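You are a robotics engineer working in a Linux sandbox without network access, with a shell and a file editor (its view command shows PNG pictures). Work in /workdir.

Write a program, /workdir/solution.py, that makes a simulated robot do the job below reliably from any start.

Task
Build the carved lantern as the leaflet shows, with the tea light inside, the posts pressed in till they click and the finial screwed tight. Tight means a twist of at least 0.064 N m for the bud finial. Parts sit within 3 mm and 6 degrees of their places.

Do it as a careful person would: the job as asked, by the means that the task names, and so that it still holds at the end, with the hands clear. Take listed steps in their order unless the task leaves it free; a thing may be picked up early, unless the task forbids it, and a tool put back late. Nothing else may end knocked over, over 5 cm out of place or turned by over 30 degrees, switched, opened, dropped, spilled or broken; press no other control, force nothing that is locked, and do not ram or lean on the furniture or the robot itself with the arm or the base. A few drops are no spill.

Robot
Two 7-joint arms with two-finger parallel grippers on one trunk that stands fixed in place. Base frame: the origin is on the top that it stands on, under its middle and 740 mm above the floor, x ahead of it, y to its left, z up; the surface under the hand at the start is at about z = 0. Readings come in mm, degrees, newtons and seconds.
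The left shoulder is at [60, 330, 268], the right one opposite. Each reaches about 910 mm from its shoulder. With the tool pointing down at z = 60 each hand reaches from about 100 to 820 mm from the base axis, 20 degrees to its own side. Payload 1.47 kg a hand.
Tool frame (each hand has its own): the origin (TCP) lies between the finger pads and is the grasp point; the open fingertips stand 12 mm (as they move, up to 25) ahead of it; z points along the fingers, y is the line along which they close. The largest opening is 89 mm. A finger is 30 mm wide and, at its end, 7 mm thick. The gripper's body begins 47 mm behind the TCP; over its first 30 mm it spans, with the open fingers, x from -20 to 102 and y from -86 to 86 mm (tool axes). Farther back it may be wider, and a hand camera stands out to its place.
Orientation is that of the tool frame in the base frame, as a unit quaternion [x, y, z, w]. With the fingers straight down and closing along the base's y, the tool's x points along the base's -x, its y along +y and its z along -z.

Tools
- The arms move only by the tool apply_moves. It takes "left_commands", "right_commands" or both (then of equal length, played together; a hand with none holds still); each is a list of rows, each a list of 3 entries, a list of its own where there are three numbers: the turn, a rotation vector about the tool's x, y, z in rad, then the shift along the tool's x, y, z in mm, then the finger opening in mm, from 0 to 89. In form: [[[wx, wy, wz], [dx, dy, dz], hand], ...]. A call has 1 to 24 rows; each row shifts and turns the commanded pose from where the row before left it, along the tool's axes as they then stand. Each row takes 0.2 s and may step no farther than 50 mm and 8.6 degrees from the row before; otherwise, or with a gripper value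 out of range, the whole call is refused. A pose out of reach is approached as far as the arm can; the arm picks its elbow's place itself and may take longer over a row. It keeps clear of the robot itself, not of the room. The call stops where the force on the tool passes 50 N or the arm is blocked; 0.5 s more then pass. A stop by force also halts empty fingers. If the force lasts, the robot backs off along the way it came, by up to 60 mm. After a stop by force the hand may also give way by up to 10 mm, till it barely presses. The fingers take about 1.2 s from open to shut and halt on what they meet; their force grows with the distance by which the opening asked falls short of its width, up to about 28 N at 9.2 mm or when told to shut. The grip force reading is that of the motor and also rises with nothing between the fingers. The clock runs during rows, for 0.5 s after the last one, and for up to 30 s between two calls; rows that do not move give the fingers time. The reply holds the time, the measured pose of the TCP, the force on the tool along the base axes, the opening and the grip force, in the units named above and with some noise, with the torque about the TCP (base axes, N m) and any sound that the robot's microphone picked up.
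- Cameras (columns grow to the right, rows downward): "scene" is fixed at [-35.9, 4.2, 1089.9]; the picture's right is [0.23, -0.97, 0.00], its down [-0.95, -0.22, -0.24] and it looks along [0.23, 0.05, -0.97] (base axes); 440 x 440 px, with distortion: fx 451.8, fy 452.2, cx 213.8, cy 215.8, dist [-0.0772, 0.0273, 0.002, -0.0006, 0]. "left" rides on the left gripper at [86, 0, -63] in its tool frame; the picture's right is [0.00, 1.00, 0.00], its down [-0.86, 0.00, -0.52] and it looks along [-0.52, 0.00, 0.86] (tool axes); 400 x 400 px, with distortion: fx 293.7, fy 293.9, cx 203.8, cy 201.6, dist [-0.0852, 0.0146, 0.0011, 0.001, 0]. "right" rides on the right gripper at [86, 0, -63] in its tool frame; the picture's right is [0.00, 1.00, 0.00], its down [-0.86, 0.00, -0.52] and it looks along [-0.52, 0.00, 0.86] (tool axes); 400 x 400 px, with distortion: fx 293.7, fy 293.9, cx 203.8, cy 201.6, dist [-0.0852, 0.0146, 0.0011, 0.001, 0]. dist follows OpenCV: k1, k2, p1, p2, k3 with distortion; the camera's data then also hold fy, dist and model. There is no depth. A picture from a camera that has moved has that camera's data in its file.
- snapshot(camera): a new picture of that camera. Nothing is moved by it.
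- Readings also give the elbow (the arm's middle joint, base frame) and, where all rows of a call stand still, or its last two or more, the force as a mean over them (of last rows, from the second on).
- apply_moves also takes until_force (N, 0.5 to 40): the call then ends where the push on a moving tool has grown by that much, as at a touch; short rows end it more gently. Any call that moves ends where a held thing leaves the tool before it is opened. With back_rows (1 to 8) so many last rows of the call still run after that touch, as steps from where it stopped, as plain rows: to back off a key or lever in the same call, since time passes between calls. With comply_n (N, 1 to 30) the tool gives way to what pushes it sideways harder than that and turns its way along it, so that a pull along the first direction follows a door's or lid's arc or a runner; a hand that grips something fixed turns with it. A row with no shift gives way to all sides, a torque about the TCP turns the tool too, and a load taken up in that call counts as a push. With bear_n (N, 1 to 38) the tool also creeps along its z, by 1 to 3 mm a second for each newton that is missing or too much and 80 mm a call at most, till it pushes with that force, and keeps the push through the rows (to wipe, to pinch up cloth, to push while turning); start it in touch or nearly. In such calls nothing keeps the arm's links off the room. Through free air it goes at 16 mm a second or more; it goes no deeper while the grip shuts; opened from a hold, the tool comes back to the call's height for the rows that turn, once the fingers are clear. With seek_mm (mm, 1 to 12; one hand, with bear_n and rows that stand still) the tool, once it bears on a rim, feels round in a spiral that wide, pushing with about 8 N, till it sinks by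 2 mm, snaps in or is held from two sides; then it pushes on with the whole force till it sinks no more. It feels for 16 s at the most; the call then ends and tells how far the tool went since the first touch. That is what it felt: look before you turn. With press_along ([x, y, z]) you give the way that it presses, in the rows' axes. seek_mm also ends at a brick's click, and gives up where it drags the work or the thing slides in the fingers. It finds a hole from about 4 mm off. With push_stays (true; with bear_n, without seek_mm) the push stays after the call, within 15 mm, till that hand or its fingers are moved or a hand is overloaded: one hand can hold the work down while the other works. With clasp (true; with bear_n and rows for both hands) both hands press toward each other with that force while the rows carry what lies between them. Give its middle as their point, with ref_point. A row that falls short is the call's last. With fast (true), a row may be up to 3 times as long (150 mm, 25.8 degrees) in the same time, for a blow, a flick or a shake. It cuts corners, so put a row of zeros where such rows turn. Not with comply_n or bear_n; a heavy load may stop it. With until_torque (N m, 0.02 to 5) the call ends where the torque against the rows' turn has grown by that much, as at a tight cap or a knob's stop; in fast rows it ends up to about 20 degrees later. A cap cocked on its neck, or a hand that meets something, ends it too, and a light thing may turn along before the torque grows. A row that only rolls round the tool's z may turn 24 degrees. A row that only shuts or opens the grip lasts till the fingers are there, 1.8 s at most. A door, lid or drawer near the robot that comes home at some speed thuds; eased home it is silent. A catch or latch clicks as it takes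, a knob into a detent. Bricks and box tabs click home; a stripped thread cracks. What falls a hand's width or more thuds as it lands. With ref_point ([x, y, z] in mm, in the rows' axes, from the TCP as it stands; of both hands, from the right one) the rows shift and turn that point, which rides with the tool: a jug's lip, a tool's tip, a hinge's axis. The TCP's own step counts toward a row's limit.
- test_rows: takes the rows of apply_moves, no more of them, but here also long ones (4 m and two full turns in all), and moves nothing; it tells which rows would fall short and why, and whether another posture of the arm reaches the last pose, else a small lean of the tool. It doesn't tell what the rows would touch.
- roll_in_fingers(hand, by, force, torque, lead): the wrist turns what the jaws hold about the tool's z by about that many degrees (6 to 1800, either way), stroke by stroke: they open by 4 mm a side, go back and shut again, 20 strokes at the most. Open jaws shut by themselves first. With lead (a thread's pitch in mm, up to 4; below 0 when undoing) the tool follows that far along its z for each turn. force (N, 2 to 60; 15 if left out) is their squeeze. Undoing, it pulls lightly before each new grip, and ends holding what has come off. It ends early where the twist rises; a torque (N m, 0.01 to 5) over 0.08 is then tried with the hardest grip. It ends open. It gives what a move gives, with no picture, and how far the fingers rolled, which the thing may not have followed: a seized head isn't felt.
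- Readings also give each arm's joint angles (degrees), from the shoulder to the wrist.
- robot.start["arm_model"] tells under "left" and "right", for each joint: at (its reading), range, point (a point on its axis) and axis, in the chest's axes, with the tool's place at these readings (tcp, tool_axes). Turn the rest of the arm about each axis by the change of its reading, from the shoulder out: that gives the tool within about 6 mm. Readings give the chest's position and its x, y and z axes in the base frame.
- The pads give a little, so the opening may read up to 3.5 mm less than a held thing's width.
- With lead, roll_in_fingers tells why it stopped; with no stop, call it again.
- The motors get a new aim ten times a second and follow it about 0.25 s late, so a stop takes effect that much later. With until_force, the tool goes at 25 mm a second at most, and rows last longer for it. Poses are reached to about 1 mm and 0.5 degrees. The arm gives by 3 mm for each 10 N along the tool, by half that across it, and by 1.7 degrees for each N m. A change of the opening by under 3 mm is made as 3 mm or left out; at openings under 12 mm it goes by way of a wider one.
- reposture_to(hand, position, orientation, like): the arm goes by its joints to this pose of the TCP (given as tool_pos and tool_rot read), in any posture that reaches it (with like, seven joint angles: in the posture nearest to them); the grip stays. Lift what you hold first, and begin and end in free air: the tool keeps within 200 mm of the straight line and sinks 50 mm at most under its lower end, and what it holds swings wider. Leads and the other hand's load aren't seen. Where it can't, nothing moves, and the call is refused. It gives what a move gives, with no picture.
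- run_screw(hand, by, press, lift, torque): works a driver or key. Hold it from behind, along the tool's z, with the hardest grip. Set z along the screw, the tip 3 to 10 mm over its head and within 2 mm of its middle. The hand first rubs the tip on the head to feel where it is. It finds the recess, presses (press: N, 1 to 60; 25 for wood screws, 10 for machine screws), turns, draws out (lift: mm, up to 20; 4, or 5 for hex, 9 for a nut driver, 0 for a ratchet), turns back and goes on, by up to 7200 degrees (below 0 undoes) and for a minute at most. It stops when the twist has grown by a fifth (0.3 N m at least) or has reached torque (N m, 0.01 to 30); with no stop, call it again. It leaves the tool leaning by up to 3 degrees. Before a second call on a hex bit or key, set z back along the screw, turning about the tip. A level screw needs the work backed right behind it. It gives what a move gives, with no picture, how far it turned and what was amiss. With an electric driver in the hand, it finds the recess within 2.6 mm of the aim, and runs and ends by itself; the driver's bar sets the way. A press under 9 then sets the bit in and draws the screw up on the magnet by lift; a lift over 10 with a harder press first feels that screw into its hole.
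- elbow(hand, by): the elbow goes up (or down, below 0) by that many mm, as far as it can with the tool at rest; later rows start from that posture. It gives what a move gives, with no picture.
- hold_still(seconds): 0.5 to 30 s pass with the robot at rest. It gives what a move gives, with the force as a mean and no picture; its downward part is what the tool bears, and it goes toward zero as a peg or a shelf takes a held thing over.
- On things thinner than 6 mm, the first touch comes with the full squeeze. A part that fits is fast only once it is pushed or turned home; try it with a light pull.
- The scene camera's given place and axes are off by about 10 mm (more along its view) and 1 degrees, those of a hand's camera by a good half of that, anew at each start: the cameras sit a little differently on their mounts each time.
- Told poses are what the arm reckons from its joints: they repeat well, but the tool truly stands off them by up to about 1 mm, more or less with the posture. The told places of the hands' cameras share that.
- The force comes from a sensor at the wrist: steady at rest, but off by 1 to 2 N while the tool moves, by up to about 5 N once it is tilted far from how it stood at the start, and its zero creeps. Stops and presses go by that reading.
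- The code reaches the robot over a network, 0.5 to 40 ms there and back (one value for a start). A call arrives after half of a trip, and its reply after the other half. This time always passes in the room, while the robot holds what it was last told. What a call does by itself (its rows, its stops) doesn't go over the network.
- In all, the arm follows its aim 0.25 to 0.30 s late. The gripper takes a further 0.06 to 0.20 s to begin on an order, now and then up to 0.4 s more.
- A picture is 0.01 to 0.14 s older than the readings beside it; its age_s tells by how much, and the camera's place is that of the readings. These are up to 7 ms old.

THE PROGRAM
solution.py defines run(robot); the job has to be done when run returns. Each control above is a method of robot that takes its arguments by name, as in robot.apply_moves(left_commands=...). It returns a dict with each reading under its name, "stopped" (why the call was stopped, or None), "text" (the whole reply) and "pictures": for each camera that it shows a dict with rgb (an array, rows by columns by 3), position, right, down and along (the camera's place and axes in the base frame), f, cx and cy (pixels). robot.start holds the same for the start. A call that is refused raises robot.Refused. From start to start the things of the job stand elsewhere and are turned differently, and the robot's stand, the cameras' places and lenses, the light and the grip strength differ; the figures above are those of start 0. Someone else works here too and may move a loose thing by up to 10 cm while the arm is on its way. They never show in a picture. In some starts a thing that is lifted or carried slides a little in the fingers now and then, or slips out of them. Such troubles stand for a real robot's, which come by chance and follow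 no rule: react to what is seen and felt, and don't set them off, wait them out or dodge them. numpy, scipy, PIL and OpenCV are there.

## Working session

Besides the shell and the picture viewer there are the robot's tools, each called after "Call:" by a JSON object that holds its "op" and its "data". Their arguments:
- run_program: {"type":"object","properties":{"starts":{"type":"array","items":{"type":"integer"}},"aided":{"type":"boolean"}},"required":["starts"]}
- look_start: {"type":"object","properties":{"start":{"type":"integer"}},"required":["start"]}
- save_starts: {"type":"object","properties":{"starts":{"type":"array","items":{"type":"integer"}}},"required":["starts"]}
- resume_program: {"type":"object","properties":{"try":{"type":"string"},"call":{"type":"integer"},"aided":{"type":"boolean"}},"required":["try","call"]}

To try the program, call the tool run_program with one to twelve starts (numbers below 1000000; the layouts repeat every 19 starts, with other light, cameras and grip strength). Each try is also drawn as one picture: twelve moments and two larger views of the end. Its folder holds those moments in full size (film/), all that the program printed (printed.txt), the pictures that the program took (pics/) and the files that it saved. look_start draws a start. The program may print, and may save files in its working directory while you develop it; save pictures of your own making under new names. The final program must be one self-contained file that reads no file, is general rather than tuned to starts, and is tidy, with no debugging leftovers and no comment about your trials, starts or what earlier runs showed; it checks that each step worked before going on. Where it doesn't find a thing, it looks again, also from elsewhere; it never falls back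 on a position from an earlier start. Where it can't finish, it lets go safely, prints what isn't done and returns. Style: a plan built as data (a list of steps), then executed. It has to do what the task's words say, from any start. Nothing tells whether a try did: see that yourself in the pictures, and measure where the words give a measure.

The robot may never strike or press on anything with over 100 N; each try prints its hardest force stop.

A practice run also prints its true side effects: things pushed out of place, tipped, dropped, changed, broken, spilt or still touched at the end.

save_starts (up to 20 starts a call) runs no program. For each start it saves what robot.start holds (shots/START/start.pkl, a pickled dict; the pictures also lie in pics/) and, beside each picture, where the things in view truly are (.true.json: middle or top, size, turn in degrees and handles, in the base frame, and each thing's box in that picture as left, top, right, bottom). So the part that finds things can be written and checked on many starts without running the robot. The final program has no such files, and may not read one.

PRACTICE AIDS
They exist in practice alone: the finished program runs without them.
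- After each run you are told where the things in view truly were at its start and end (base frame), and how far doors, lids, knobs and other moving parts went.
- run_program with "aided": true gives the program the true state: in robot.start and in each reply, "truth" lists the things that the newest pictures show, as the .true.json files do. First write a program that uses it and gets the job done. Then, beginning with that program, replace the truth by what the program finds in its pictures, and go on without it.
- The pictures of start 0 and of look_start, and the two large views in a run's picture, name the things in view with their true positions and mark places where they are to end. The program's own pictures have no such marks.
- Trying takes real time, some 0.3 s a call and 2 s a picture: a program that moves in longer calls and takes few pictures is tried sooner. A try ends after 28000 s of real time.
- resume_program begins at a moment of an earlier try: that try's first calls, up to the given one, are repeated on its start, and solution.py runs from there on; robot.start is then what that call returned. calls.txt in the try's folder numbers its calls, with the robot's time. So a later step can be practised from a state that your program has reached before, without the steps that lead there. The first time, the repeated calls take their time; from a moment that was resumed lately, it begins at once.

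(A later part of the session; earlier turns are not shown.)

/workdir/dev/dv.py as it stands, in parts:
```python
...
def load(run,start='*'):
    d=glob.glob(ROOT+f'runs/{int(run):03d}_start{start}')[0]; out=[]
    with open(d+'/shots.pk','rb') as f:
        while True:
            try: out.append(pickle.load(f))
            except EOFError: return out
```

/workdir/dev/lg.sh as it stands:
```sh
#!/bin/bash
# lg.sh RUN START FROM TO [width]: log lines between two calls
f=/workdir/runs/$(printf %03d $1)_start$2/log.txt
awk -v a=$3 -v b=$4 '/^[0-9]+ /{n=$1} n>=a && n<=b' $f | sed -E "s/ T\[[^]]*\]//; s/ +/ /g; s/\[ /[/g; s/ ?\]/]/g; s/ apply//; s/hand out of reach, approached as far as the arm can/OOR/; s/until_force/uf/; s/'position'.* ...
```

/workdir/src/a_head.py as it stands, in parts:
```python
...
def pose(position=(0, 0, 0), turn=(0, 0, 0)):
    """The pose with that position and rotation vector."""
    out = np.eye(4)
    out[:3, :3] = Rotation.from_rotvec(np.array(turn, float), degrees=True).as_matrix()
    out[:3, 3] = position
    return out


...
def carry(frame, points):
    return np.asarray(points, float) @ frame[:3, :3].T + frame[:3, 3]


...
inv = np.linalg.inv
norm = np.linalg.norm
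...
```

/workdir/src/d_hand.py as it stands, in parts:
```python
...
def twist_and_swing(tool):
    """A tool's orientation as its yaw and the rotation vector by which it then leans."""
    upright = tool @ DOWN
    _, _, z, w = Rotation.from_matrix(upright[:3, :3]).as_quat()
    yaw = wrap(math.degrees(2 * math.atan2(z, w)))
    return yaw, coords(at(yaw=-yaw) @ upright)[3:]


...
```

```bash
cd /workdir; dev/lg.sh 29 38 228 246 260
```

```text
228 l [386. -329.5 58.2] y179.7 [-0.26 60.1] F[-0.3, 0.4, -0.5] w41.6 g0.1 J[80 63 -5 63 -66 61 118] el353 
unwind refused
229 l [385.8 -329.3 77.9] y179.9 [-0.19 60.16] F[-0.5, 0.0, -0.8] w41.6 g0.0 J[81 61 -5 65 -66 62 116] el365 ['left OOR: row 1 (row 1: the arm would meet the other arm; short by 19.0 mm and 0.0 degrees)']
230 hold_ l [386. -329.5 78.] y179.7 [-0.26 60.1] F[-0.3, 0.2, -0.8] w41.6 g0.0 J[80 61 -5 65 -66 62 116] el365 {'seconds': 0.5} 
231 l [386.2 -329.4 58.8] y-179.9 [0.31 60.1] F[-0.5, -0.1, -0.4] w41.6 g0.0 J[81 63 -6 64 -66 61 118] el354 
232 l [385.7 -329.6 77.9] y-179.9 [0.31 60.1] F[-0.1, -0.1, -0.6] w41.6 g0.2 J[81 61 -5 65 -66 61 117] el366 ['left OOR: row 1 (row 1: the arm would meet the other arm; short by 19.0 mm and 0.0 degrees)']
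233 hold_ l [385.7 -329.6 77.5] y-179.9 [0.31 60.1] F[-0.2, 0.0, -0.6] w41.6 g0.2 J[81 61 -5 65 -66 61 117] el366 {'seconds': 0.5} 
234 l [385.7 -329.3 58.6] y179.7 [-0.38 59.84] F[-0.2, 0.0, -0.6] w41.6 g0.0 J[81 63 -6 63 -66 61 117] el353 
unwind refused
235 l [386.3 -328.8 76.5] y179.7 [-0.26 60.] F[-0.3, 0.0, -0.8] w41.6 g0.1 J[81 61 -6 65 -66 62 116] el365 ['left OOR: row 1 (row 1: the arm would meet the other arm; short by 21.0 mm and 0.0 degrees)']
236 hold_ l [386.2 -328.8 76.3] y179.7 [-0.38 59.9] F[-0.3, 0.0, -0.9] w41.6 g0.1 J[81 61 -6 65 -66 62 116] el365 {'seconds': 0.5} 
237 l [389.6 -328.2 78.5] y-179.6 [0.57 59.49] F[-0.4, 0.3, -0.9] w41.6 g0.0 J[43 97 91 68 -154 107 103] el234 ['the left forearm leant on something, up to 19 N', 'stops so far: 1', 'stopped in row 1 (left hand): the arm was blocked (forearm on something outsi
238 l [367.5 -127.9 159.2] y179.4 [0.73 39.52] F[-0.3, -0.1, -0.5] w41.6 g0.1 J[4 96 107 121 -127 125 105] el250 ['the left forearm leant on something, up to 38 N', 'hardest press of base, trunk or arm so far: 32 N', 'stops so far: 2', 'stopped in row 8 (left 
239 l [381.3 -217.2 119.1] y-179.4 [0.26 48.01] F[-0.2, 0.1, -0.1] w41.6 g0.0 J[19 94 97 103 -138 118 106] el255 ['the left forearm leant on something, up to 8 N', 'hardest press of base, trunk or arm so far: 32 N', 'stops so far: 2']
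! c239 s4 put the first post in : the left arm has met something
plan post left 1.31 [17. -40. 0. 171. -1. 49. 18.] [53. -25. 0. 161. -0. 44. -21.]
240 l [409.1 -102.6 201.5] y-179.8 [0.79 39.88] F[-0.7, -0.2, -0.5] w41.6 g0.0 J[-1 95 112 121 -125 125 100] el264 ['the left forearm leant on something, up to 52 N', 'hardest press of base, trunk or arm so far: 50 N', 'stops so far: 3', 'stopped in row 7 (lef
241 l [392.5 -179. 192.2] y-179.3 [0.53 44.92] F[0.1, -0.2, -0.6] w41.6 g0.0 J[13 91 106 108 -132 123 102] el279 ['the left forearm leant on something, up to 10 N', 'hardest press of base, trunk or arm so far: 50 N', 'stops so far: 3']
! c241 s4 put the first post in : the left arm has met something
plan post right 3.5 [74. 34. 0. 88. 1. 57. 72.] [67. 8. 0. 128. 0. 45. -39.]
242 l [512.4 -67.7 328.3] y-168.8 [0.37 41.13] F[-0.5, 0.1, -0.6] w41.6 g0.0 J[2 83 121 99 -126 129 89] el330 ['hardest press of base, trunk or arm so far: 50 N', 'stops so far: 3']
243 elbow l [512.6 -67.2 328.4] y-169.0 [0.34 41.24] F[-0.3, 0.1, -0.8] w41.6 g0.0 J[8 14 50 99 -55 64 89] el545 {'by': 300} ['left OOR: row 1', 'hardest press of base, trunk or arm so far: 50 N', 'stops so far: 3']
244 l [532.5 225.2 328.9] y-147.3 [0.71 33.84] F[-0.4, -0.1, -0.5] w41.6 g0.0 J[-9 -17 28 126 -24 50 65] el562 ['hardest press of base, trunk or arm so far: 50 N', 'stops so far: 3']
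245 l [532.7 537.5 329.2] y-125.6 [0.25 25.98] F[-0.5, 0.0, -0.4] w41.6 g0.0 J[-22 -9 4 118 -18 51 45] el566 ['hardest press of base, trunk or arm so far: 50 N', 'stops so far: 3']
246 l [408.1 778.5 329.9] y-103.8 [0.42 18.99] F[-0.4, 0.0, -0.3] w41.6 g0.1 J[-37 4 -13 102 -8 58 30] el557 ['hardest press of base, trunk or arm so far: 50 N', 'stops so far: 3']
```

```bash
cd /workdir; dev/lg.sh 29 54 522 556 260
```

```text
522 r [227.1 -192. 222.1] y-106.6 [-0.05 -14.87] F[-0.2, -0.3, 0.7] w45.3 g0.0 J[27 -42 17 151 3 83 -36] el519 
== state 522 next 20
===== 20 put the roof on the frame
plan roof right 0.99 [55. 17. 0. 123. 1. 40. 18.] [28. -51. -0. 159. 1. 72. -3.]
523 r [337.4 35.2 200.5] y-139.5 [0.12 -2.] F[-0.1, -0.5, 0.6] w55.2 g0.1 J[21 1 31 120 0 61 12] el560 
524 r [345.2 71.9 198.] y-144.6 [-0.11 0.03] F[0.0, -0.4, 0.9] w55.2 g0.1 J[24 7 32 115 -4 59 22] el553 
525 r [345.6 71.5 132.1] y-144.5 [-0.11 0.03] F[-0.1, -0.3, 0.5] w55.2 g0.1 J[25 13 31 120 -9 49 25] el544 
526 snap right # 82
sight roof follow [-0.23 -0.64 0.03 0. 0. 0.07] 0.87 202 | [-0.25 -0.68 0.02 0. 0. 0.09] 0.87 202 
527 r [345.2 70.4 123.9] y-144.5 [-0.11 0.03] F[-0.2, -0.3, 0.9] w55.2 g0.1 J[25 13 31 121 -9 48 26] el543 
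528 r [345.3 70.7 72.2] y-144.5 [-0.11 0.03] F[0.0, -0.2, 0.7] w55.2 g0.0 J[27 20 29 123 -14 41 29] el529 {'uf': 5} 
529 snap right # 83
sight roof follow [0.14 -0.02 0.12 0. 0. 0.02] 0.84 173 | [0.14 -0.03 0.12 0. 0. 0.02] 0.84 174 
530 r [345.3 70.8 72.2] y-144.3 [-0.07 0.14] F[-0.1, -0.1, 0.9] w23.7 g27.5 J[27 20 29 123 -14 41 29] el529 
531 r [344.8 70.9 96.8] y-144.3 [-0.07 0.14] F[0.1, -0.3, -1.9] w23.7 g27.3 J[26 16 30 122 -12 44 27] el536 
532 r [344. 30.7 360.3] y-144.8 [-0.11 0.03] F[0.2, -0.1, -1.7] w23.7 g27.8 J[21 -4 29 99 2 84 15] el564 
533 r [229.5 -235.4 360.] y-150.9 [-0.22 0.06] F[0.1, -0.1, -1.5] w23.7 g27.4 J[16 -55 6 136 5 99 -8] el478 
534 r [203.8 -258.7 360.6] y-151.9 [0.25 0.06] F[0.1, -0.3, -1.7] w23.7 g27.8 J[16 -62 4 138 4 103 -9] el453 
535 r [204. -259.1 245.9] y-151.9 [0.17 0.19] F[0.3, -0.2, -1.3] w23.7 g27.9 J[17 -71 6 160 5 90 -9] el413 ['the right upper arm leant on something, up to 12 N']
536 snap right # 84
load follow [-0.01 0.06 -0.02 -0.04 0.01 0.02] 0.28 54 | [4.99 -0.03 1.2 0.03 -18.41 -0.13] 0.53 101 SHIFT
sight base follow [-0.07 0.23 0.05 0. 0. 0.13] 0.89 211 | [-0.08 0.26 0.05 0. 0. 0.19] 0.88 207 
537 r [260.6 -229.5 245.] y-151.7 [-0.02 18.29] F[-2.1, -1.8, -2.5] w23.7 g27.4 J[18 -76 6 168 8 70 -10] el390 
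offer (0, 0)
538 r [260.7 -229.4 245.] y-151.7 [-0.1 18.91] F[0.0, -0.2, -1.8] w23.7 g27.7 J[18 -76 5 168 8 70 -10] el387 {'uf': 4} ['TOUCH']
539 snap right # 85
load follow [0.13 -0.05 0.03 0. 0.07 -0.02] 0.2 38 | [3.74 0.04 2.04 0. 6.47 -0.07] 0.45 90 SHIFT
540 r [261.3 -229.9 250.7] y-151.8 [-0.15 18.79] F[0.0, -0.1, -2.0] w23.7 g27.8 J[18 -76 5 167 8 70 -10] el390 
541 r [257.5 -230. 246.2] y-151.7 [0.08 12.06] F[0.2, -0.1, -1.7] w23.7 g27.4 J[18 -69 6 163 8 73 -9] el423 
542 r [201.1 -259.9 235.2] y-151.6 [0.04 13.73] F[17.9, 9.6, 3.1] w23.7 g28.5 J[18 -92 4 170 6 88 -9] el311 ['the right upper arm leant on something, up to 20 N']
543 hold_ r [201.1 -260. 234.6] y-151.7 [-0.11 13.65] F[16.8, 9.4, 2.8] w23.7 g27.5 J[18 -92 3 170 6 88 -9] el311 {'seconds': 0.5} ['the right upper arm leant on something, up to 20 N']
544 r [233.6 -243.2 236.4] y-152.1 [-0.07 10.66] F[0.0, -0.3, -1.7] w23.7 g27.9 J[18 -76 5 166 7 79 -9] el391 ['the right upper arm leant on something, up to 19 N']
! c544 s20 put the roof on the fr: the right hand does not get to where it is needed
plan roof right 0.5 LOAD [28. -51. -0. 159. 1. 72. 87.]
545 r [232.5 -191.2 250.2] y150.9 [1.26 11.12] F[0.0, -0.3, -1.7] w23.7 g27.9 J[2 -69 33 155 22 84 44] el413 
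546 hold_ r [232.5 -191.3 250.5] y150.9 [1.38 11.15] F[0.1, -0.3, -1.8] w23.7 g27.8 J[2 -69 33 155 22 84 44] el413 {'seconds': 0.5} 
547 r [237.9 -204.6 255.6] y167.3 [-0.22 12.34] F[0.0, -0.1, -1.9] w23.7 g28.1 J[7 -72 25 159 18 80 29] el405 
548 r [237.9 -204.8 403.6] y167.3 [-0.21 12.22] F[-0.1, -0.1, -1.8] w23.7 g27.4 J[2 -60 18 131 11 97 28] el456 
549 repos r [229.2 -157.3 404.] y118.2 [-0.15 12.09] F[-0.2, -0.4, -1.8] w23.7 g27.5 J[53 -39 2 121 -10 103 115] el529 {like: [57.32, -38.90, -0.0, 121.13, -10.91, 103.40, 117.0]} 
550 r [228.8 -157.3 231.1] y118.2 [-0.15 12.09] F[-0.3, -0.1, -0.9] w23.7 g28.0 J[54 -44 2 152 -10 77 119] el517 
551 snap right # 86
load follow [-0.07 0.02 -0.06 -0.01 -0.08 -0.] 0.22 44 | [4.93 0.11 2.68 -0.04 -9.02 0.19] 0.88 169 SHIFT
sight base follow [-0.09 -0.14 0.03 0. 0. -0.19] 0.29 90 | [-0.18 -0.15 0.01 0. 0. -0.41] 0.29 90 
! c551 s20 put the roof on the fr: the base is not where it was
552 r [315.2 -218.2 329.7] y109.7 [-0.02 10.79] F[-0.2, 0.0, -1.6] w23.7 g27.9 J[46 -39 -9 133 -16 89 110] el529 
553 r [391.3 -397.5 329.6] y95.9 [-0.07 7.96] F[-0.1, -0.2, -1.7] w23.7 g27.9 J[35 -35 -30 127 -25 85 96] el533 
554 r [333.2 -619.4 329.8] y82.4 [-0.08 6.17] F[0.1, -0.3, -1.8] w23.7 g28.2 J[26 -37 -52 118 -34 86 80] el522 
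555 elbow r [333.8 -618.9 329.3] y82.4 [0. 6.09] F[0.0, -0.2, -1.7] w23.7 g28.0 J[-11 -22 -27 120 -15 77 64] el558 {'by': 300} ['right OOR: row 1']
556 r [126.2 -783. 329.4] y68.7 [-0.06 3.37] F[-0.1, -0.2, -1.4] w23.7 g28.0 J[-23 -11 -52 108 -11 76 38] el562 
```

```bash
cd /workdir; dev/lg.sh 29 31 352 392 230
```

```text
352 r [333.1 -140. 97.1] y-91.9 [0.24 -0.08] F[-0.3, 0.8, -0.2] w25.9 g0.0 J[-2 -17 39 155 16 39 -65] el561 {'uf': 5} ['hardest press of base, trunk or arm so far: 58 N', 'stops so far: 1']
353 snap right # 63
sight panel follow [-0.06 0.02 0.01 0. 0. -0.15] 0.3 28 | [-1.49 -1.56 0. 0. 0. 2.] 0.61 43 SHIFT
354 r [333.8 -139.9 96.7] y-91.6 [0.49 -0.16] F[1.6, 0.3, -0.2] w6.1 g24.9 J[-2 -17 39 155 16 39 -65] el560 ['hardest press of base, trunk or arm so far: 58 N', 'stops so far: 1']
355 r [332.6 -140.3 120.9] y-92.1 [0.08 -0.08] F[-0.5, 0.4, -1.4] w6.1 g25.1 J[-3 -21 39 153 18 45 -67] el556 ['hardest press of base, trunk or arm so far: 58 N', 'stops so far: 1']
356 r [308.4 -76.5 280.2] y-125.2 [0.1 -0.05] F[-0.3, 0.9, -0.9] w6.1 g24.9 J[-7 -34 42 130 23 78 -31] el532 ['hardest press of base, trunk or arm so far: 58 N', 'stops so far: 1']
357 elbow r [308.6 -77. 280.8] y-125.1 [0.2 -0.11] F[0.3, 0.8, -0.7] w6.1 g25.1 J[31 -25 12 131 5 73 -14] el556 {'by': 300} ['right OOR: row 1', 'hardest press of base, trunk or arm so far: 58 N', 'stops so far: 1']
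358 r [269.2 -16.7 280.3] y-158.4 [0.52 -0.33] F[-0.4, 0.1, -0.9] w6.1 g25.2 J[28 -21 24 127 9 73 27] el558 ['hardest press of base, trunk or arm so far: 58 N', 'stops so far: 1']
359 r [269.1 -16.4 269.7] y-158.3 [0.43 -0.2] F[-0.3, 0.5, -0.7] w6.1 g24.3 J[28 -21 25 129 9 71 27] el559 ['hardest press of base, trunk or arm so far: 58 N', 'stops so far: 1']
360 snap right # 64
load follow [-0.1 0.64 0.01 -0.12 -0.03 0.4] 0.49 46 | [-3.43 0.19 8.9 0.1 -16.21 -0.03] 0.35 32 
sight base follow [-0.56 -0.45 0.01 0. 0. 0.07] 0.88 1011 | [-0.79 -0.48 -0. 0. 0. 0.04] 0.88 1020 
361 r [274.4 -14.1 248.2] y-158.2 [-0.87 -3.33] F[0.1, 0.6, -0.8] w6.1 g24.7 J[28 -17 24 129 10 70 25] el562 {'uf': 4} ['hardest press of base, trunk or arm so far: 58 N', 'stops so far: 1']
362 snap right # 65
load follow [0.01 0. 0.14 -0.01 0.01 0.] 0.91 78 | [-0.48 -0.01 0.39 -0.02 0.24 0.01] 0.9 77 
sight base follow [0.07 0.24 0. 0. 0. -0.03] 0.87 1039 | [0.07 0.27 0. 0. 0. -0.04] 0.87 1038 
363 r [274.3 -14. 248.4] y-158.2 [-0.87 -3.33] F[0.1, 0.7, -0.7] w6.1 g25.1 J[28 -18 24 129 10 70 25] el562 ['hardest press of base, trunk or arm so far: 58 N', 'stops so far: 1']
offer (0, 0)
364 r [274. -14. 243.4] y-158.2 [-0.87 -3.33] F[-0.5, 0.4, -0.2] w6.1 g25.2 J[28 -17 24 130 10 69 25] el562 {'uf': 4} ['hardest press of base, trunk or arm so far: 58 N', 'stops so far: 1']
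365 r [273.9 -14.1 243.2] y-158.2 [-0.87 -3.33] F[-0.8, 0.1, 0.1] w6.1 g25.5 J[28 -17 24 130 10 69 25] el562 {'uf': 3} ['hardest press of base, trunk or arm so far: 58 N', 'stops so far: 1', 'TOUCH']
366 snap right # 66
load follow [0.01 0. -0.01 0.01 0.01 0.05] 0.65 56 | [-1.08 -0.01 7.12 0. 0.38 0.] 0.81 71 SHIFT
367 r [274.2 -13.8 249.5] y-158.2 [-0.85 -3.22] F[-0.3, 0.5, -0.6] w6.1 g25.9 J[28 -18 24 129 10 70 25] el562 ['hardest press of base, trunk or arm so far: 58 N', 'stops so far: 1']
368 r [276.3 -14. 255.3] y-158.3 [-0.35 -3.67] F[0.0, 0.6, -0.8] w6.1 g25.0 J[27 -17 24 128 10 71 25] el562 {'uf': 4} ['hardest press of base, trunk or arm so far: 58 N', 'stops so far: 1']
369 snap right # 67
load follow [0.02 0.02 0. 0.01 0.02 -0.02] 0.86 76 | [-3.19 0.01 0.6 0.01 1.86 -0.03] 0.92 82 
sight base follow [-0.11 -0.08 0.01 0. 0. 0.01] 0.88 1018 | [-0.15 -0.09 0.01 0. 0. 0.01] 0.88 1019 
370 r [276.1 -14. 255.1] y-158.3 [-0.37 -3.78] F[0.0, 0.8, -0.7] w6.1 g24.7 J[27 -17 24 128 10 71 25] el562 ['hardest press of base, trunk or arm so far: 58 N', 'stops so far: 1']
offer (0, 0)
371 r [275.1 -13.5 249.7] y-158.2 [-0.62 -3.85] F[-0.3, 1.0, -0.6] w6.1 g25.0 J[28 -17 24 128 10 70 25] el562 {'uf': 4} ['hardest press of base, trunk or arm so far: 58 N', 'stops so far: 1']
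372 r [275.4 -13.6 243.6] y-158.2 [-0.76 -3.94] F[-0.9, 0.5, -0.3] w6.1 g25.7 J[28 -16 24 129 10 69 25] el563 {'uf': 3} ['hardest press of base, trunk or arm so far: 58 N', 'stops so far: 1', 'TOUCH']
373 snap right # 68
load follow [-0.04 0.01 0.03 0. -0.02 -0.] 0.82 72 | [-3.24 -0.01 0.16 0. 1.87 -0.01] 0.88 78 
374 r [275.1 -13.3 243.2] y-158.2 [-0.67 -4.07] F[-3.1, -0.8, 3.6] w6.1 g25.7 J[28 -16 24 129 10 69 25] el563 {'bear_n': 5, 'press_along': [0.06, 0.01, 0.99]} ['hardest press of base, trunk or arm so far: 58 N', 'stops so far: 1']
375 r [272.8 -14.6 232.3] y-157.7 [-0.84 -3.69] F[-0.4, 0.6, -0.1] w6.1 g25.1 J[28 -17 24 131 10 67 25] el562 {'bear_n': 5, 'press_along': [0.06, 0.01, 0.99], 'seek_mm': 2} ['the right tool went since the first touch: [-1.9, -1.4,
376 r [272.8 -14.6 232.2] y-157.7 [-0.84 -3.69] F[-0.6, 0.4, 0.3] w6.1 g25.2 J[28 -16 24 131 10 67 25] el563 {'uf': 5} ['hardest press of base, trunk or arm so far: 58 N', 'stops so far: 1', 'TOUCH']
377 r [276.2 -13.1 228.] y-158.0 [-0.66 -3.38] F[-0.5, 0.4, -0.7] w6.1 g25.0 J[28 -16 25 131 10 66 25] el563 {'uf': 12} ['hardest press of base, trunk or arm so far: 58 N', 'stops so far: 1', 'TOUCH']
378 r [276.2 -13.1 228.] y-158.0 [-0.66 -3.38] F[-0.6, 0.8, -0.5] w22.0 g0.0 J[28 -16 25 131 10 66 25] el563 ['hardest press of base, trunk or arm so far: 58 N', 'stops so far: 1']
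379 r [279.6 -12.5 286.] y-158.1 [-0.63 -3.26] F[-0.7, 0.8, -0.7] w22.0 g0.0 J[27 -17 24 123 9 76 25] el562 ['hardest press of base, trunk or arm so far: 58 N', 'stops so far: 1']
380 snap right # 69
rise panel follow [-0.41 -0. -0. 0. 0. 0.14] 0.25 10 | [0.06 -0. 24.39 0. 0. 0.1] 0.38 21 
RISE panel inf
! c380 s15 slide the first panel : the panel is not where it was
381 r [276.6 -38.6 345.8] y-111.6 [-0.31 15.49] F[-0.4, 0.8, -0.6] w22.0 g0.1 J[38 -35 9 133 12 68 -26] el537 ['hardest press of base, trunk or arm so far: 58 N', 'stops so far: 1']
382 r [272.8 -61.1 358.6] y-73.5 [0.24 31.3] F[-0.4, 0.3, -0.6] w22.0 g0.1 J[51 -39 -13 136 22 70 -72] el527 ['hardest press of base, trunk or arm so far: 58 N', 'stops so far: 1']
383 r [272.9 -61.1 358.4] y-73.6 [0.1 31.24] F[-0.5, 0.5, -0.5] w22.0 g0.0 J[51 -39 -13 136 22 70 -72] el528 ['hardest press of base, trunk or arm so far: 58 N', 'stops so far: 1']
384 snap right # 70
385 r [247.2 -36.1 358.7] y-127.2 [-0.2 30.93] F[-0.3, 1.3, -0.9] w22.0 g0.1 J[32 -54 19 146 22 56 -13] el481 ['hardest press of base, trunk or arm so far: 58 N', 'stops so far: 1']
386 r [223. -16.9 358.7] y-173.5 [0.37 30.89] F[-0.4, 1.2, -0.1] w22.0 g0.1 J[10 -59 44 134 19 69 37] el451 ['hardest press of base, trunk or arm so far: 58 N', 'stops so far: 1']
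387 elbow r [223. -16.7 358.8] y-173.2 [0.32 30.89] F[-0.5, 0.7, -0.5] w22.0 g0.0 J[66 -36 10 134 -24 71 74] el536 {'by': 300} ['right OOR: row 1', 'hardest press of base, trunk or arm so far: 58 N', 'stops so far: 1']
388 r [222.9 -16.8 359.] y-173.2 [0.32 30.89] F[-0.6, 0.7, -0.4] w22.0 g0.1 J[66 -36 10 134 -24 71 74] el536 ['hardest press of base, trunk or arm so far: 58 N', 'stops so far: 1']
389 snap right # 71
find panel [291.99 -192.56 3. -67.71 -70.28 -67.71] 0.71 0.62 0.46
plan panel right 0.89 [30. -4. -0. 146. 0. 38. -60.] [67. -10. -0. 147. 1. 42. -48.]
390 r [333.8 -83.1 257.1] y-120.0 [0.01 11.26] F[-0.3, 0.6, -0.4] w25.9 g0.0 J[81 -36 -35 142 -21 60 -1] el530 ['hardest press of base, trunk or arm so far: 58 N', 'stops so far: 1']
391 r [387.1 -140. 199.8] y-89.8 [0.08 0.24] F[-0.5, 0.4, -0.5] w25.9 g0.0 J[89 -28 -54 137 -25 62 -39] el542 ['hardest press of base, trunk or arm so far: 58 N', 'stops so far: 1']
392 r [386.5 -139.8 153.9] y-89.8 [-0.16 0.] F[-0.3, 1.0, -0.3] w25.9 g0.2 J[91 -23 -59 142 -24 53 -41] el549 ['hardest press of base, trunk or arm so far: 58 N', 'stops so far: 1']
```

```bash
cd /workdir; cat dev/m3.py dev/dv.py; cat dev/st.py
```

```text
from dv import *
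run,start=sys.argv[1:3]; P=load(run,start)
idx=[int(a) for a in sys.argv[4:]] or range(len(P)); sc=float(sys.argv[3])
sheet([draw(mkview(P[i]),[],sc,label=f"#{i} {P[i]['cam']} {P[i]['name']}") for i in idx],int(1650/(400*sc)))
import types, sys, glob, pickle, json, os, time
ROOT='/workdir/'
for f in sorted(glob.glob(ROOT+'src/*.py')): exec(compile(open(f).read(),f,'exec'),globals())
np.set_printoptions(precision=2,suppress=True,linewidth=200)
def mkview(p,mount=MOUNT,w=None):
    c=p['cam']; v=View(p,types.SimpleNamespace(tool=pose(p[c+'_tool_pos']),width=p.get(c+'_gripper_width',89) if w is None else w,mount=mount)); v.name=p.get('name',''); return v
def draw(v,items,sc=2,crop=None,others=(),gain=1.0,label='',size=None):
    im=np.clip(v.rgb[:,:,::-1]*gain,0,255).astype(np.uint8); x0=y0=0
    tr=[]
    for shape,T in items:
        e=v.visible(shape,T,others)
        if len(e): px,n=v.traces(e,T); g,c=v.nearest_edges(px,n,1.5); tr.append((px,(np.abs(g)<0.8)&(c>0.08)))
    if crop and tr:
        a=np.vstack([t[0] for t in tr]); c=(a.min(0)+a.max(0))/2; h=int(min(200,(a.max(0)-a.min(0)).max()/2+12))
        x0,y0=np.clip((c-h).astype(int),0,400-2*h); im=im[y0:y0+2*h,x0:x0+2*h]; sc=crop/(2*h)
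    im=cv2.resize(im,(crop or int(400*sc),)*2,interpolation=cv2.INTER_CUBIC)
    if crop and not tr: sc=crop/400
    for px,ok in tr:
        for q,o in zip((px-(x0,y0)+0.5)*sc-0.5,ok): cv2.circle(im,tuple(int(t) for t in np.rint(q)),1,(0,255,0) if o else (255,80,0),-1)
    im=im[::-1,::-1].copy(); cv2.putText(im,label or getattr(v,'name',''),(3,14),0,0.45,(0,255,255),1); return im
def sheet(ims,cols,name='a'):
    ims=list(ims)
    while len(ims)%cols: ims.append(np.zeros_like(ims[0]))
    cv2.imwrite(ROOT+f'out/{name}.png',np.vstack([np.hstack(ims[i:i+cols]) for i in range(0,len(ims),cols)]))
def load(run,start='*'):
    d=glob.glob(ROOT+f'runs/{int(run):03d}_start{start}')[0]; out=[]
    with open(d+'/shots.pk','rb') as f:
        while True:
            try: out.append(pickle.load(f))
            except EOFError: return out
import re,sys,glob
import numpy as np
for f in sorted(glob.glob(f'/workdir/runs/{int(sys.argv[1]):03d}_start*/log.txt'),key=lambda f:int(re.findall(r'start(\d+)',f)[0])):
    L=open(f).read().splitlines(); out=[]; step=''; n=0; offers={}; rises=[]; low=[]
    for i,l in enumerate(L):
        if re.match(r'\d+ ',l): n=int(l.split()[0])
        if l.startswith('====='): step=l.split()[1]
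        if l.startswith('load'):
            v=[(np.array(a.split(),float),float(s)) for a,s in re.findall(r'\[([^]]*)\] ([\d.]+)',l)]
            best=v[1] if 'SHIFT' in l else v[0]; k=i+1
            while k<len(L) and L[k].startswith('   slide'):
                a,s=re.findall(r'\[([^]]*)\] ([\d.]+)',L[k])[0]; k+=1
                if float(s)>best[1]+0.1: best=(np.array(a.split(),float),float(s))
            if np.abs(best[0]).max()>1.5: out.append(f"s{step}c{n}{best[0][[0,2,4]].round(1)}@{best[1]}")
            elif best[1]<0.6: low.append(f"s{step}c{n}@{best[1]}")
        if l.startswith('offer'): offers[step]=offers.get(step,0)+1
        if l.startswith('RISE'): rises.append(round(float(l.split()[-1]),1))
    print(f.split('/')[-2],'slides',*out,'| lowfit',*low,'| reoffers',{k:v for k,v in offers.items() if v>1},'| rise',*rises)
```

```bash
cd /workdir/dev; sed -i 's/printf %03d \$1/printf %03d $((10#$1))/' lg.sh; sed -i "s/s\/until_force\/uf\/;/s\/until_force\/uf\/; s\/'(hardest press|stops so far)[^']*',? ?\/\/g;/" lg.sh; python3 st.py 29; python3 m3.py 29 31 1.0 62 63 64 65 66 67 68 69; grep -c "leant" ../runs/029_*/log.txt
```

```text
029_start24 slides s3c226[-5.   6.9  0. ]@0.67 | lowfit s2c157@0.48 | reoffers {} | rise 0.1 0.6 0.8 0.5 2.0 0.8 1.1 1.6 1.4 1.3 0.1 -0.6
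029_start25 slides s10c316[ 0.5 14.3 -0.9]@0.8 s15c373[1.2 3.9 0. ]@0.95 s16c410[ 2.2 -0.7  0.2]@0.9 s18c473[ 2.6 -0.6 -0.2]@0.94 | lowfit | reoffers {} | rise 0.2 0.5 1.0 0.8 0.6 0.7 1.2 1.8 1.4 1.1
029_start27 slides s16c361[-0.6  2.1  1.3]@0.97 | lowfit s1c135@0.54 s2c174@0.57 | reoffers {} | rise 0.5 0.2 1.3 0.8 1.1 0.8 0.7 0.1 1.1 0.8 0.0 -0.6
029_start29 slides s1c140[ 2.  -0.5  0. ]@0.58 s16c445[ 1.7 -0.7  0.2]@0.95 s17c469[0.8 3.2 0.9]@0.87 s19c585[-5.9 -5.8 17.5]@0.44 s19c588[ 3.  20.  15.6]@0.91 | lowfit s1c146@0.58 s2c183@0.52 | reoffers {'19': 2} | rise 0.7 -0.1 1.3 0.9 0.9 1.1 0.8 1.3 1.3 1.6 12.7 0.8 -0.3
029_start30 slides | lowfit s2c167@0.57 | reoffers {} | rise 0.1 0.4 0.8 1.0 0.9 0.7 1.5 0.1 0.7 1.1 0.3 -0.2
029_start31 slides s15c360[-5.5 13.5  3.3]@0.91 s15c366[-1.1  7.1  0.4]@0.81 | lowfit s2c175@0.58 | reoffers {'15': 3} | rise 0.3 -0.1 0.9 1.3 1.0 0.8 inf 1.7 0.0 2.7
029_start38 slides s3c187[-1.4 -2.2  0. ]@0.54 | lowfit s2c156@0.44 s3c190@0.52 | reoffers {} | rise 0.3 0.1 0.9 1.0 0.5 0.6 1.7 1.5 1.4 1.2 0.3 -0.6
029_start39 slides s15c420[ 2.8 -1.9  0.1]@0.97 | lowfit s3c228@0.18 s3c231@0.26 | reoffers {} | rise -0.0 -0.1 1.2 1.1 0.7 1.2 0.4 1.8 1.3 0.4 -0.0 -0.3
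029_start42 slides | lowfit | reoffers {} | rise 0.1 0.1 1.2 1.0 0.9 1.1 1.5 1.2 0.7 0.4 0.3 -0.1
029_start45 slides s15c399[ 1.6 -0.7  0. ]@0.99 s18c489[0.  1.6 0.9]@0.99 | lowfit | reoffers {} | rise 0.1 0.0 0.8 0.9 1.0 0.9 1.1 0.4 1.5 1.2 0.2 -0.1
029_start47 slides | lowfit s2c171@0.59 s2c173@0.58 s2c177@0.56 | reoffers {} | rise -0.2 1.8 0.9 0.9 0.6 0.8 2.0 0.5 1.3 1.3 -0.2 -0.6
029_start54 slides s15c411[ 1.9 10.8 -1. ]@0.96 s20c536[  5.    1.2 -18.4]@0.53 s20c539[3.7 2.  6.5]@0.45 s20c551[ 4.9  2.7 -9. ]@0.88 | lowfit s2c200@0.57 s2c206@0.54 | reoffers {'20': 2} | rise 0.0 0.2 1.2 0.8 0.9 1.1 1.9 0.3 1.1 1.1 0.2 -0.1
../runs/029_start24/log.txt:0
../runs/029_start25/log.txt:0
../runs/029_start27/log.txt:0
../runs/029_start29/log.txt:0
../runs/029_start30/log.txt:0
../runs/029_start31/log.txt:1
../runs/029_start38/log.txt:5
../runs/029_start39/log.txt:0
../runs/029_start42/log.txt:0
../runs/029_start45/log.txt:0
../runs/029_start47/log.txt:0
../runs/029_start54/log.txt:4
```

View /workdir/out/a.png

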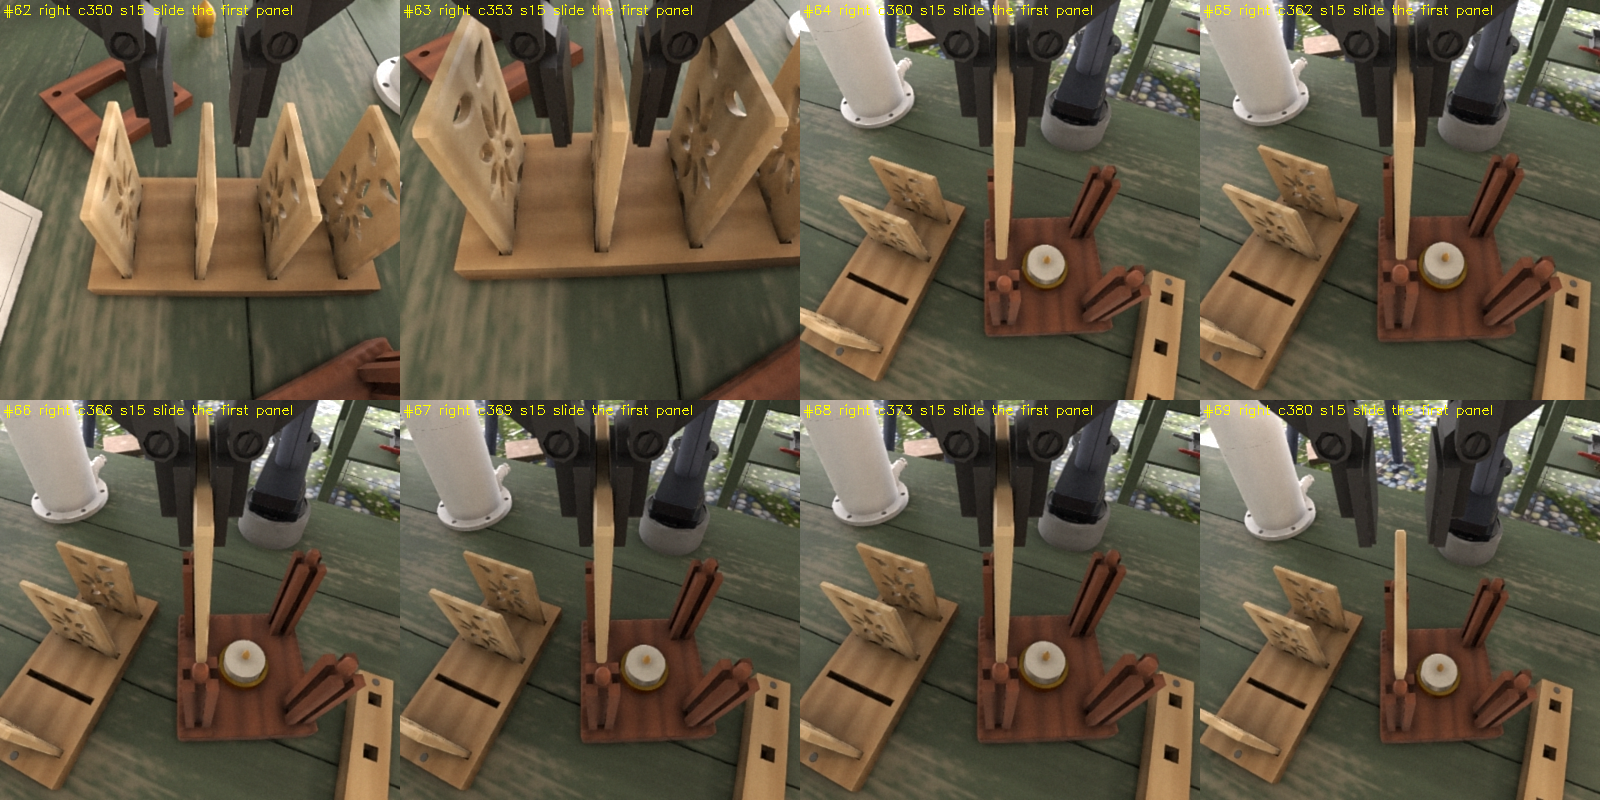

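```bash
cd /workdir/dev; cat > t1.py <<'E'
from dv import *
run,start,name=sys.argv[1:4]; P=load(run,start)
for i in map(int,sys.argv[4:]):
    p=P[i]; c=p['cam']; T=pose(p[c+'_tool_pos'],Rotation.from_quat(p[c+'_tool_rot']).as_rotvec(degrees=True))
    q=[q for q in p['truth'] if name in q['name']]
    if not q: print(i,'none'); continue
    q=min(q,key=lambda q:norm(np.array(q['centre'])-T[:3,3]))
    print(i,p['name'][:5],'tool',T[:3,3],twist_and_swing(T)[1],'centre',q['centre'],'in tool',carry(inv(T),q['centre']),'tilt',q['tilt'],{k:v for k,v in q.items() if k in('turn','foot_top_z','yaw')})
E
python3 t1.py 29 31 panel 63 64 65 66 67 68 69 70; python3 -c "
from dv import *
print(load(29,31)[64]['truth'][1])"; grep -E "leant|hardest" ../runs/029_start31/log.txt | head -2 | cut -c1-420
```

```text
63 c353  tool [ 333.1 -140.    97.1] [ 0.24 -0.08 -0.  ] centre [333.0, -139.0, 57.0] in tool [ 1.05 -0.3  40.1 ] tilt 2 {'yaw': -89.0, 'foot_top_z': [4.0, 110.0]}
64 c360  tool [269.1 -16.4 269.7] [ 0.43 -0.2  -0.  ] centre [270.0, -16.0, 230.0] in tool [ 1.12 -0.34 39.69] tilt 1 {'yaw': -158.0, 'foot_top_z': [177.0, 283.0]}
65 c362  tool [274.4 -14.1 248.2] [-0.87 -3.33 -0.  ] centre [273.0, -14.0, 209.0] in tool [ 1.02 -0.01 39.21] tilt 3 {'yaw': -158.0, 'foot_top_z': [153.0, 264.0]}
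66 c366  tool [273.9 -14.1 243.2] [-0.87 -3.33 -0.  ] centre [271.0, -15.0, 198.0] in tool [-0.4   0.45 45.3 ] tilt 2 {'yaw': -158.0, 'foot_top_z': [143.0, 252.0]}
67 c369  tool [276.3 -14.  255.3] [-0.35 -3.67 -0.  ] centre [273.0, -15.0, 210.0] in tool [-0.53 -0.01 45.43] tilt 2 {'yaw': -158.0, 'foot_top_z': [155.0, 264.0]}
68 c373  tool [275.4 -13.6 243.6] [-0.76 -3.94  0.  ] centre [272.0, -14.0, 198.0] in tool [-0.16 -0.29 45.73] tilt 2 {'yaw': -158.0, 'foot_top_z': [144.0, 253.0]}
69 c380  tool [279.6 -12.5 286. ] [-0.63 -3.26  0.  ] centre [277.0, -12.0, 176.0] in tool [  4.04  -0.22 109.96] tilt 16 {'yaw': -158.0, 'foot_top_z': [114.0, 238.0]}
70 c384  tool [272.9 -61.1 358.4] [ 0.1  31.24 -0.  ] centre [277.0, -12.0, 176.0] in tool [-55.3   17.45 179.82] tilt 16 {'yaw': -158.0, 'foot_top_z': [114.0, 238.0]}
{'name': 'brass candle cup', 'centre': [249.0, 25.0, 29.0], 'size': [48.0, 48.0, 18.0], 'yaw': 31.0, 'tilt': 0, 'foot_top_z': [20.0, 38.0]}
196 t310.8 apply l [ 335.1 -445.8   86.3] y74.6 [-1.31 61.98] F[0.2, 0.1, 1.3] T[0.19, -0.03, -0.03] w28.8 g25.7 J[ 40  75  50  65  24  12 -88] el313 {'until_force': 4} ['the left forearm leant on something, up to 58 N', 'hardest press of base, trunk or arm so far: 58 N', 'stops so far: 1', 'stopped in row 8 (left hand): the arm was blocked (forearm on something outside); the commanded pose is now the measured one']
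198 t312.2 apply l [ 335.2 -445.7  128.1] y74.7 [-1.18 61.97] F[0.4, 0.0, 1.1] T[0.16, 0.0, -0.05] w28.8 g26.3 J[ 39  69  49  68  24  13 -84] el340  ['hardest press of base, trunk or arm so far: 58 N', 'stops so far: 1']
```

```bash
cd /workdir/dev; ./lg.sh 29 31 176 215 210
```

```text
176 l [249.5 24.7 66.5] y113.4 [-0.22 0.13] F[0.2, 0.1, 0.5] w37.4 g25.9 J[12 -5 48 151 6 32 -13] el563 {'uf': 4} ['TOUCH']
177 l [249.5 24.7 66.5] y113.4 [-0.22 0.13] F[0.1, 0.0, 0.3] w54.4 g0.0 J[12 -5 48 151 6 32 -13] el563 
178 l [249.1 25. 126.8] y113.4 [-0.19 0.29] F[0.2, -0.1, 0.0] w54.4 g0.1 J[16 -17 43 148 16 45 -21] el560 
179 snap left # 33
rise tea light follow [-0.2 -0.59 -0.1 0. 0. -0.] 0.77 58 | [-0.13 -0.58 -0.22 0. 0. -0.] 0.79 59 
RISE tea light -0.10
180 l [249.1 24.9 126.4] y113.4 [-0.22 0.13] F[0.1, -0.1, 0.2] w54.4 g0.0 J[16 -17 43 148 16 45 -20] el560 
== state 180 next 3
===== 3 get the finial ready
plan finial left 37.13 [8. 7. -0. 149. -71. 29. -48.] [65. 68. -0. 60. 89. 34. -111.]
181 l [399.1 191.9 193.7] y76.7 [0.19 -19.99] F[0.2, -0.2, -0.2] w42.5 g0.0 J[7 -14 24 137 -15 63 -65] el564 
182 l [428.7 303.9 194.3] y58.3 [-0.01 -29.97] F[0.1, -0.2, 0.0] w42.5 g0.1 J[0 -23 17 150 -30 48 -86] el557 
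183 l [428.5 303.1 78.2] y58.4 [0.02 -30.15] F[0.5, -0.3, -0.2] w42.5 g0.1 J[-7 -5 22 153 -54 34 -60] el564 
184 snap left # 34
sight finial follow [0.04 -0.48 -0.12 0. 0. -0.01] 0.79 50 | [-0.36 -1.2 0.02 0. 0. 0.19] 0.87 55 SHIFT
185 l [429.9 306.5 70.8] y59.0 [0.07 -29.99] F[0.4, 0.0, -0.3] w42.5 g0.1 J[-8 -3 21 153 -56 34 -58] el563 
186 l [442.1 326.4 30.7] y58.9 [-0.01 -29.95] F[0.3, 0.1, -0.4] w42.5 g0.0 J[-10 7 18 149 -72 32 -48] el552 {'uf': 5} 
187 snap left # 35
sight finial follow [-0.43 0.2 -0.13 0. 0. -0.] 0.81 42 | [-0.54 0.02 -0.11 0. 0. 5.81] 0.68 34 
188 l [442. 326.4 30.7] y58.9 [-0.01 -29.95] F[0.3, 0.0, -0.4] w28.8 g26.2 J[-10 7 18 149 -72 32 -48] el552 
189 l [442.1 325.6 55.6] y58.9 [-0.01 -29.95] F[0.4, -0.1, -0.5] w28.8 g26.1 J[-10 2 19 151 -64 32 -55] el559 
190 l [472.4 286.8 259.3] y59.9 [-0.32 -22.98] F[0.1, 0.0, -0.4] w28.8 g26.3 J[1 -17 14 132 -21 59 -95] el563 
191 l [520.5 77.7 258.6] y64.9 [0.16 4.52] F[0.0, 0.2, -0.1] w28.8 g26.1 J[8 10 20 100 1 70 -87] el548 
192 l [481.9 -181.9 259.7] y70.3 [0.15 32.29] F[0.9, -0.2, 0.9] w28.8 g25.7 J[20 31 30 82 17 58 -73] el496 
193 l [335.8 -432.8 259.3] y75.4 [-0.02 59.56] F[1.0, 0.4, 1.1] w28.8 g25.9 J[41 52 41 70 26 23 -69] el418 
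194 l [333.9 -434.5 73.9] y75.0 [0.33 60.41] F[0.8, 0.5, 1.6] w28.8 g25.4 J[39 74 49 68 25 12 -87] el318 
195 snap left # 36
load follow [0.08 0. 0.09 0. 0. -0.] 0.7 31 | [-0.12 -0. 0.27 0. 0. -0.] 0.75 33 SHIFT
196 l [335.1 -445.8 86.3] y74.6 [-1.31 61.98] F[0.2, 0.1, 1.3] w28.8 g25.7 J[40 75 50 65 24 12 -88] el313 {'uf': 4} ['the left forearm leant on something, up to 58 N', 'stopped in row 8 (left hand): the arm was
197 snap left # 37
load follow [0.02 -0. -0.03 0. -0. -0.] 0.77 34 | [0.04 -0. -0.05 0. -0. -0.] 0.75 33 
set down [-12.14 -4.61 55.72 -1.28 1.93 0.27]
198 l [335.2 -445.7 128.1] y74.7 [-1.18 61.97] F[0.4, 0.0, 1.1] w28.8 g26.3 J[39 69 49 68 24 13 -84] el340 []
! c198 s3 get the finial ready: something is in the way of setting the finial down
plan finial left 32.64 LOAD [65. 68. -0. 60. 89. 34. -111.]
199 l [334.4 -433.8 215.1] y75.0 [0.48 59.99] F[0.6, 0.0, 0.9] w28.8 g25.9 J[38 57 45 71 24 20 -73] el397 []
200 l [334.2 -433.3 365.3] y75.0 [0.39 60.05] F[0.3, 0.4, 1.4] w28.8 g26.0 J[43 48 39 59 20 35 -57] el436 []
201 repos l [334.7 -433.9 365.2] y75.2 [0.39 60.12] F[0.4, -0.2, 1.6] w28.8 g25.9 J[62 43 3 56 54 43 -70] el446 {like: [63.26, 43.01, -0.0, 56.66, 54.85, 43.90, -69.00]} []
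202 l [334.2 -433.7 73.1] y75.2 [0.39 60.12] F[0.3, 0.3, 0.8] w28.8 g25.1 J[56 64 18 63 72 26 -108] el351 []
203 snap left # 38
load follow [0.02 0.02 0.01 0. 0. -0.] 0.8 35 | [0.04 0.02 -0.01 0. 0. -0.] 0.8 35 
204 l [334.5 -434.3 35.] y75.2 [0.49 60.06] F[0.3, 0.1, 0.9] w28.8 g25.9 J[56 69 19 60 73 26 -111] el324 {'uf': 4} []
205 l [334.6 -434.4 31.1] y75.2 [0.39 60.12] F[0.3, -0.2, 2.3] w28.8 g26.1 J[56 70 19 59 73 26 -111] el321 {'uf': 2} ['TOUCH']
206 snap left # 39
load follow [0.04 0. -0.05 0. 0. 0.] 0.82 36 | [0.34 0.01 -0.32 0. 0. 0.] 0.84 37 
set down [-0.26 -0.32 0.03 0.12 0.07 -0.02]
207 l [334.6 -434.4 31.] y75.2 [0.39 60.12] F[0.1, 0.0, 1.5] w41.8 g0.1 J[56 70 19 59 73 26 -111] el321 []
208 l [345.8 -387.5 58.6] y75.2 [0.49 60.06] F[0.0, 0.1, 1.1] w41.8 g0.0 J[48 59 23 75 78 25 -119] el377 []
plan finial right 1.37 [-23. -7. -0. 164. 4. 23. 3.] [63. -13. -0. 129. 1. 64. 6.]
209 l [346.1 -387.8 58.7] y75.2 [0.39 60.12] F[0.3, 0.0, 1.3] w41.8 g0.0 J[48 59 23 75 78 25 -119] el377 []
== state 209 next 4
===== 4 put the first post in the base
plan post left 0.49 [31. -18. 0. 156. -1. 42. 33.] [65. -21. 0. 158. -1. 43. -0.]
210 l [398.3 -237.9 191.6] y101.4 [0.15 44.95] F[0.4, -0.1, 1.0] w41.8 g0.2 J[53 21 8 111 63 12 -78] el523 []
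211 l [390. 45.4 191.1] y153.5 [-0.04 15.22] F[0.2, -0.1, 0.4] w41.8 g0.0 J[68 -14 -26 142 -17 38 28] el564 []
212 l [334.4 160.2 191.4] y179.9 [0.23 0.11] F[0.1, -0.2, 0.0] w41.8 g0.1 J[59 -30 -25 148 -14 60 44] el546 []
213 l [334.9 159.9 177.2] y-179.8 [-0. -0.] F[0.1, -0.2, 0.2] w41.8 g0.2 J[59 -28 -26 150 -14 57 44] el549 []
214 snap left # 40
sight post follow [0.26 -0.26 -0.05 0. 0. -0.03] 0.92 118 | [0.31 -0.26 -0.02 0. 0. -0.17] 0.92 117 
215 l [335.1 159.8 168.7] y-179.8 [-0. -0.11] F[-0.1, -0.1, 0.5] w41.8 g0.0 J[59 -27 -26 150 -14 55 44] el550 []
```

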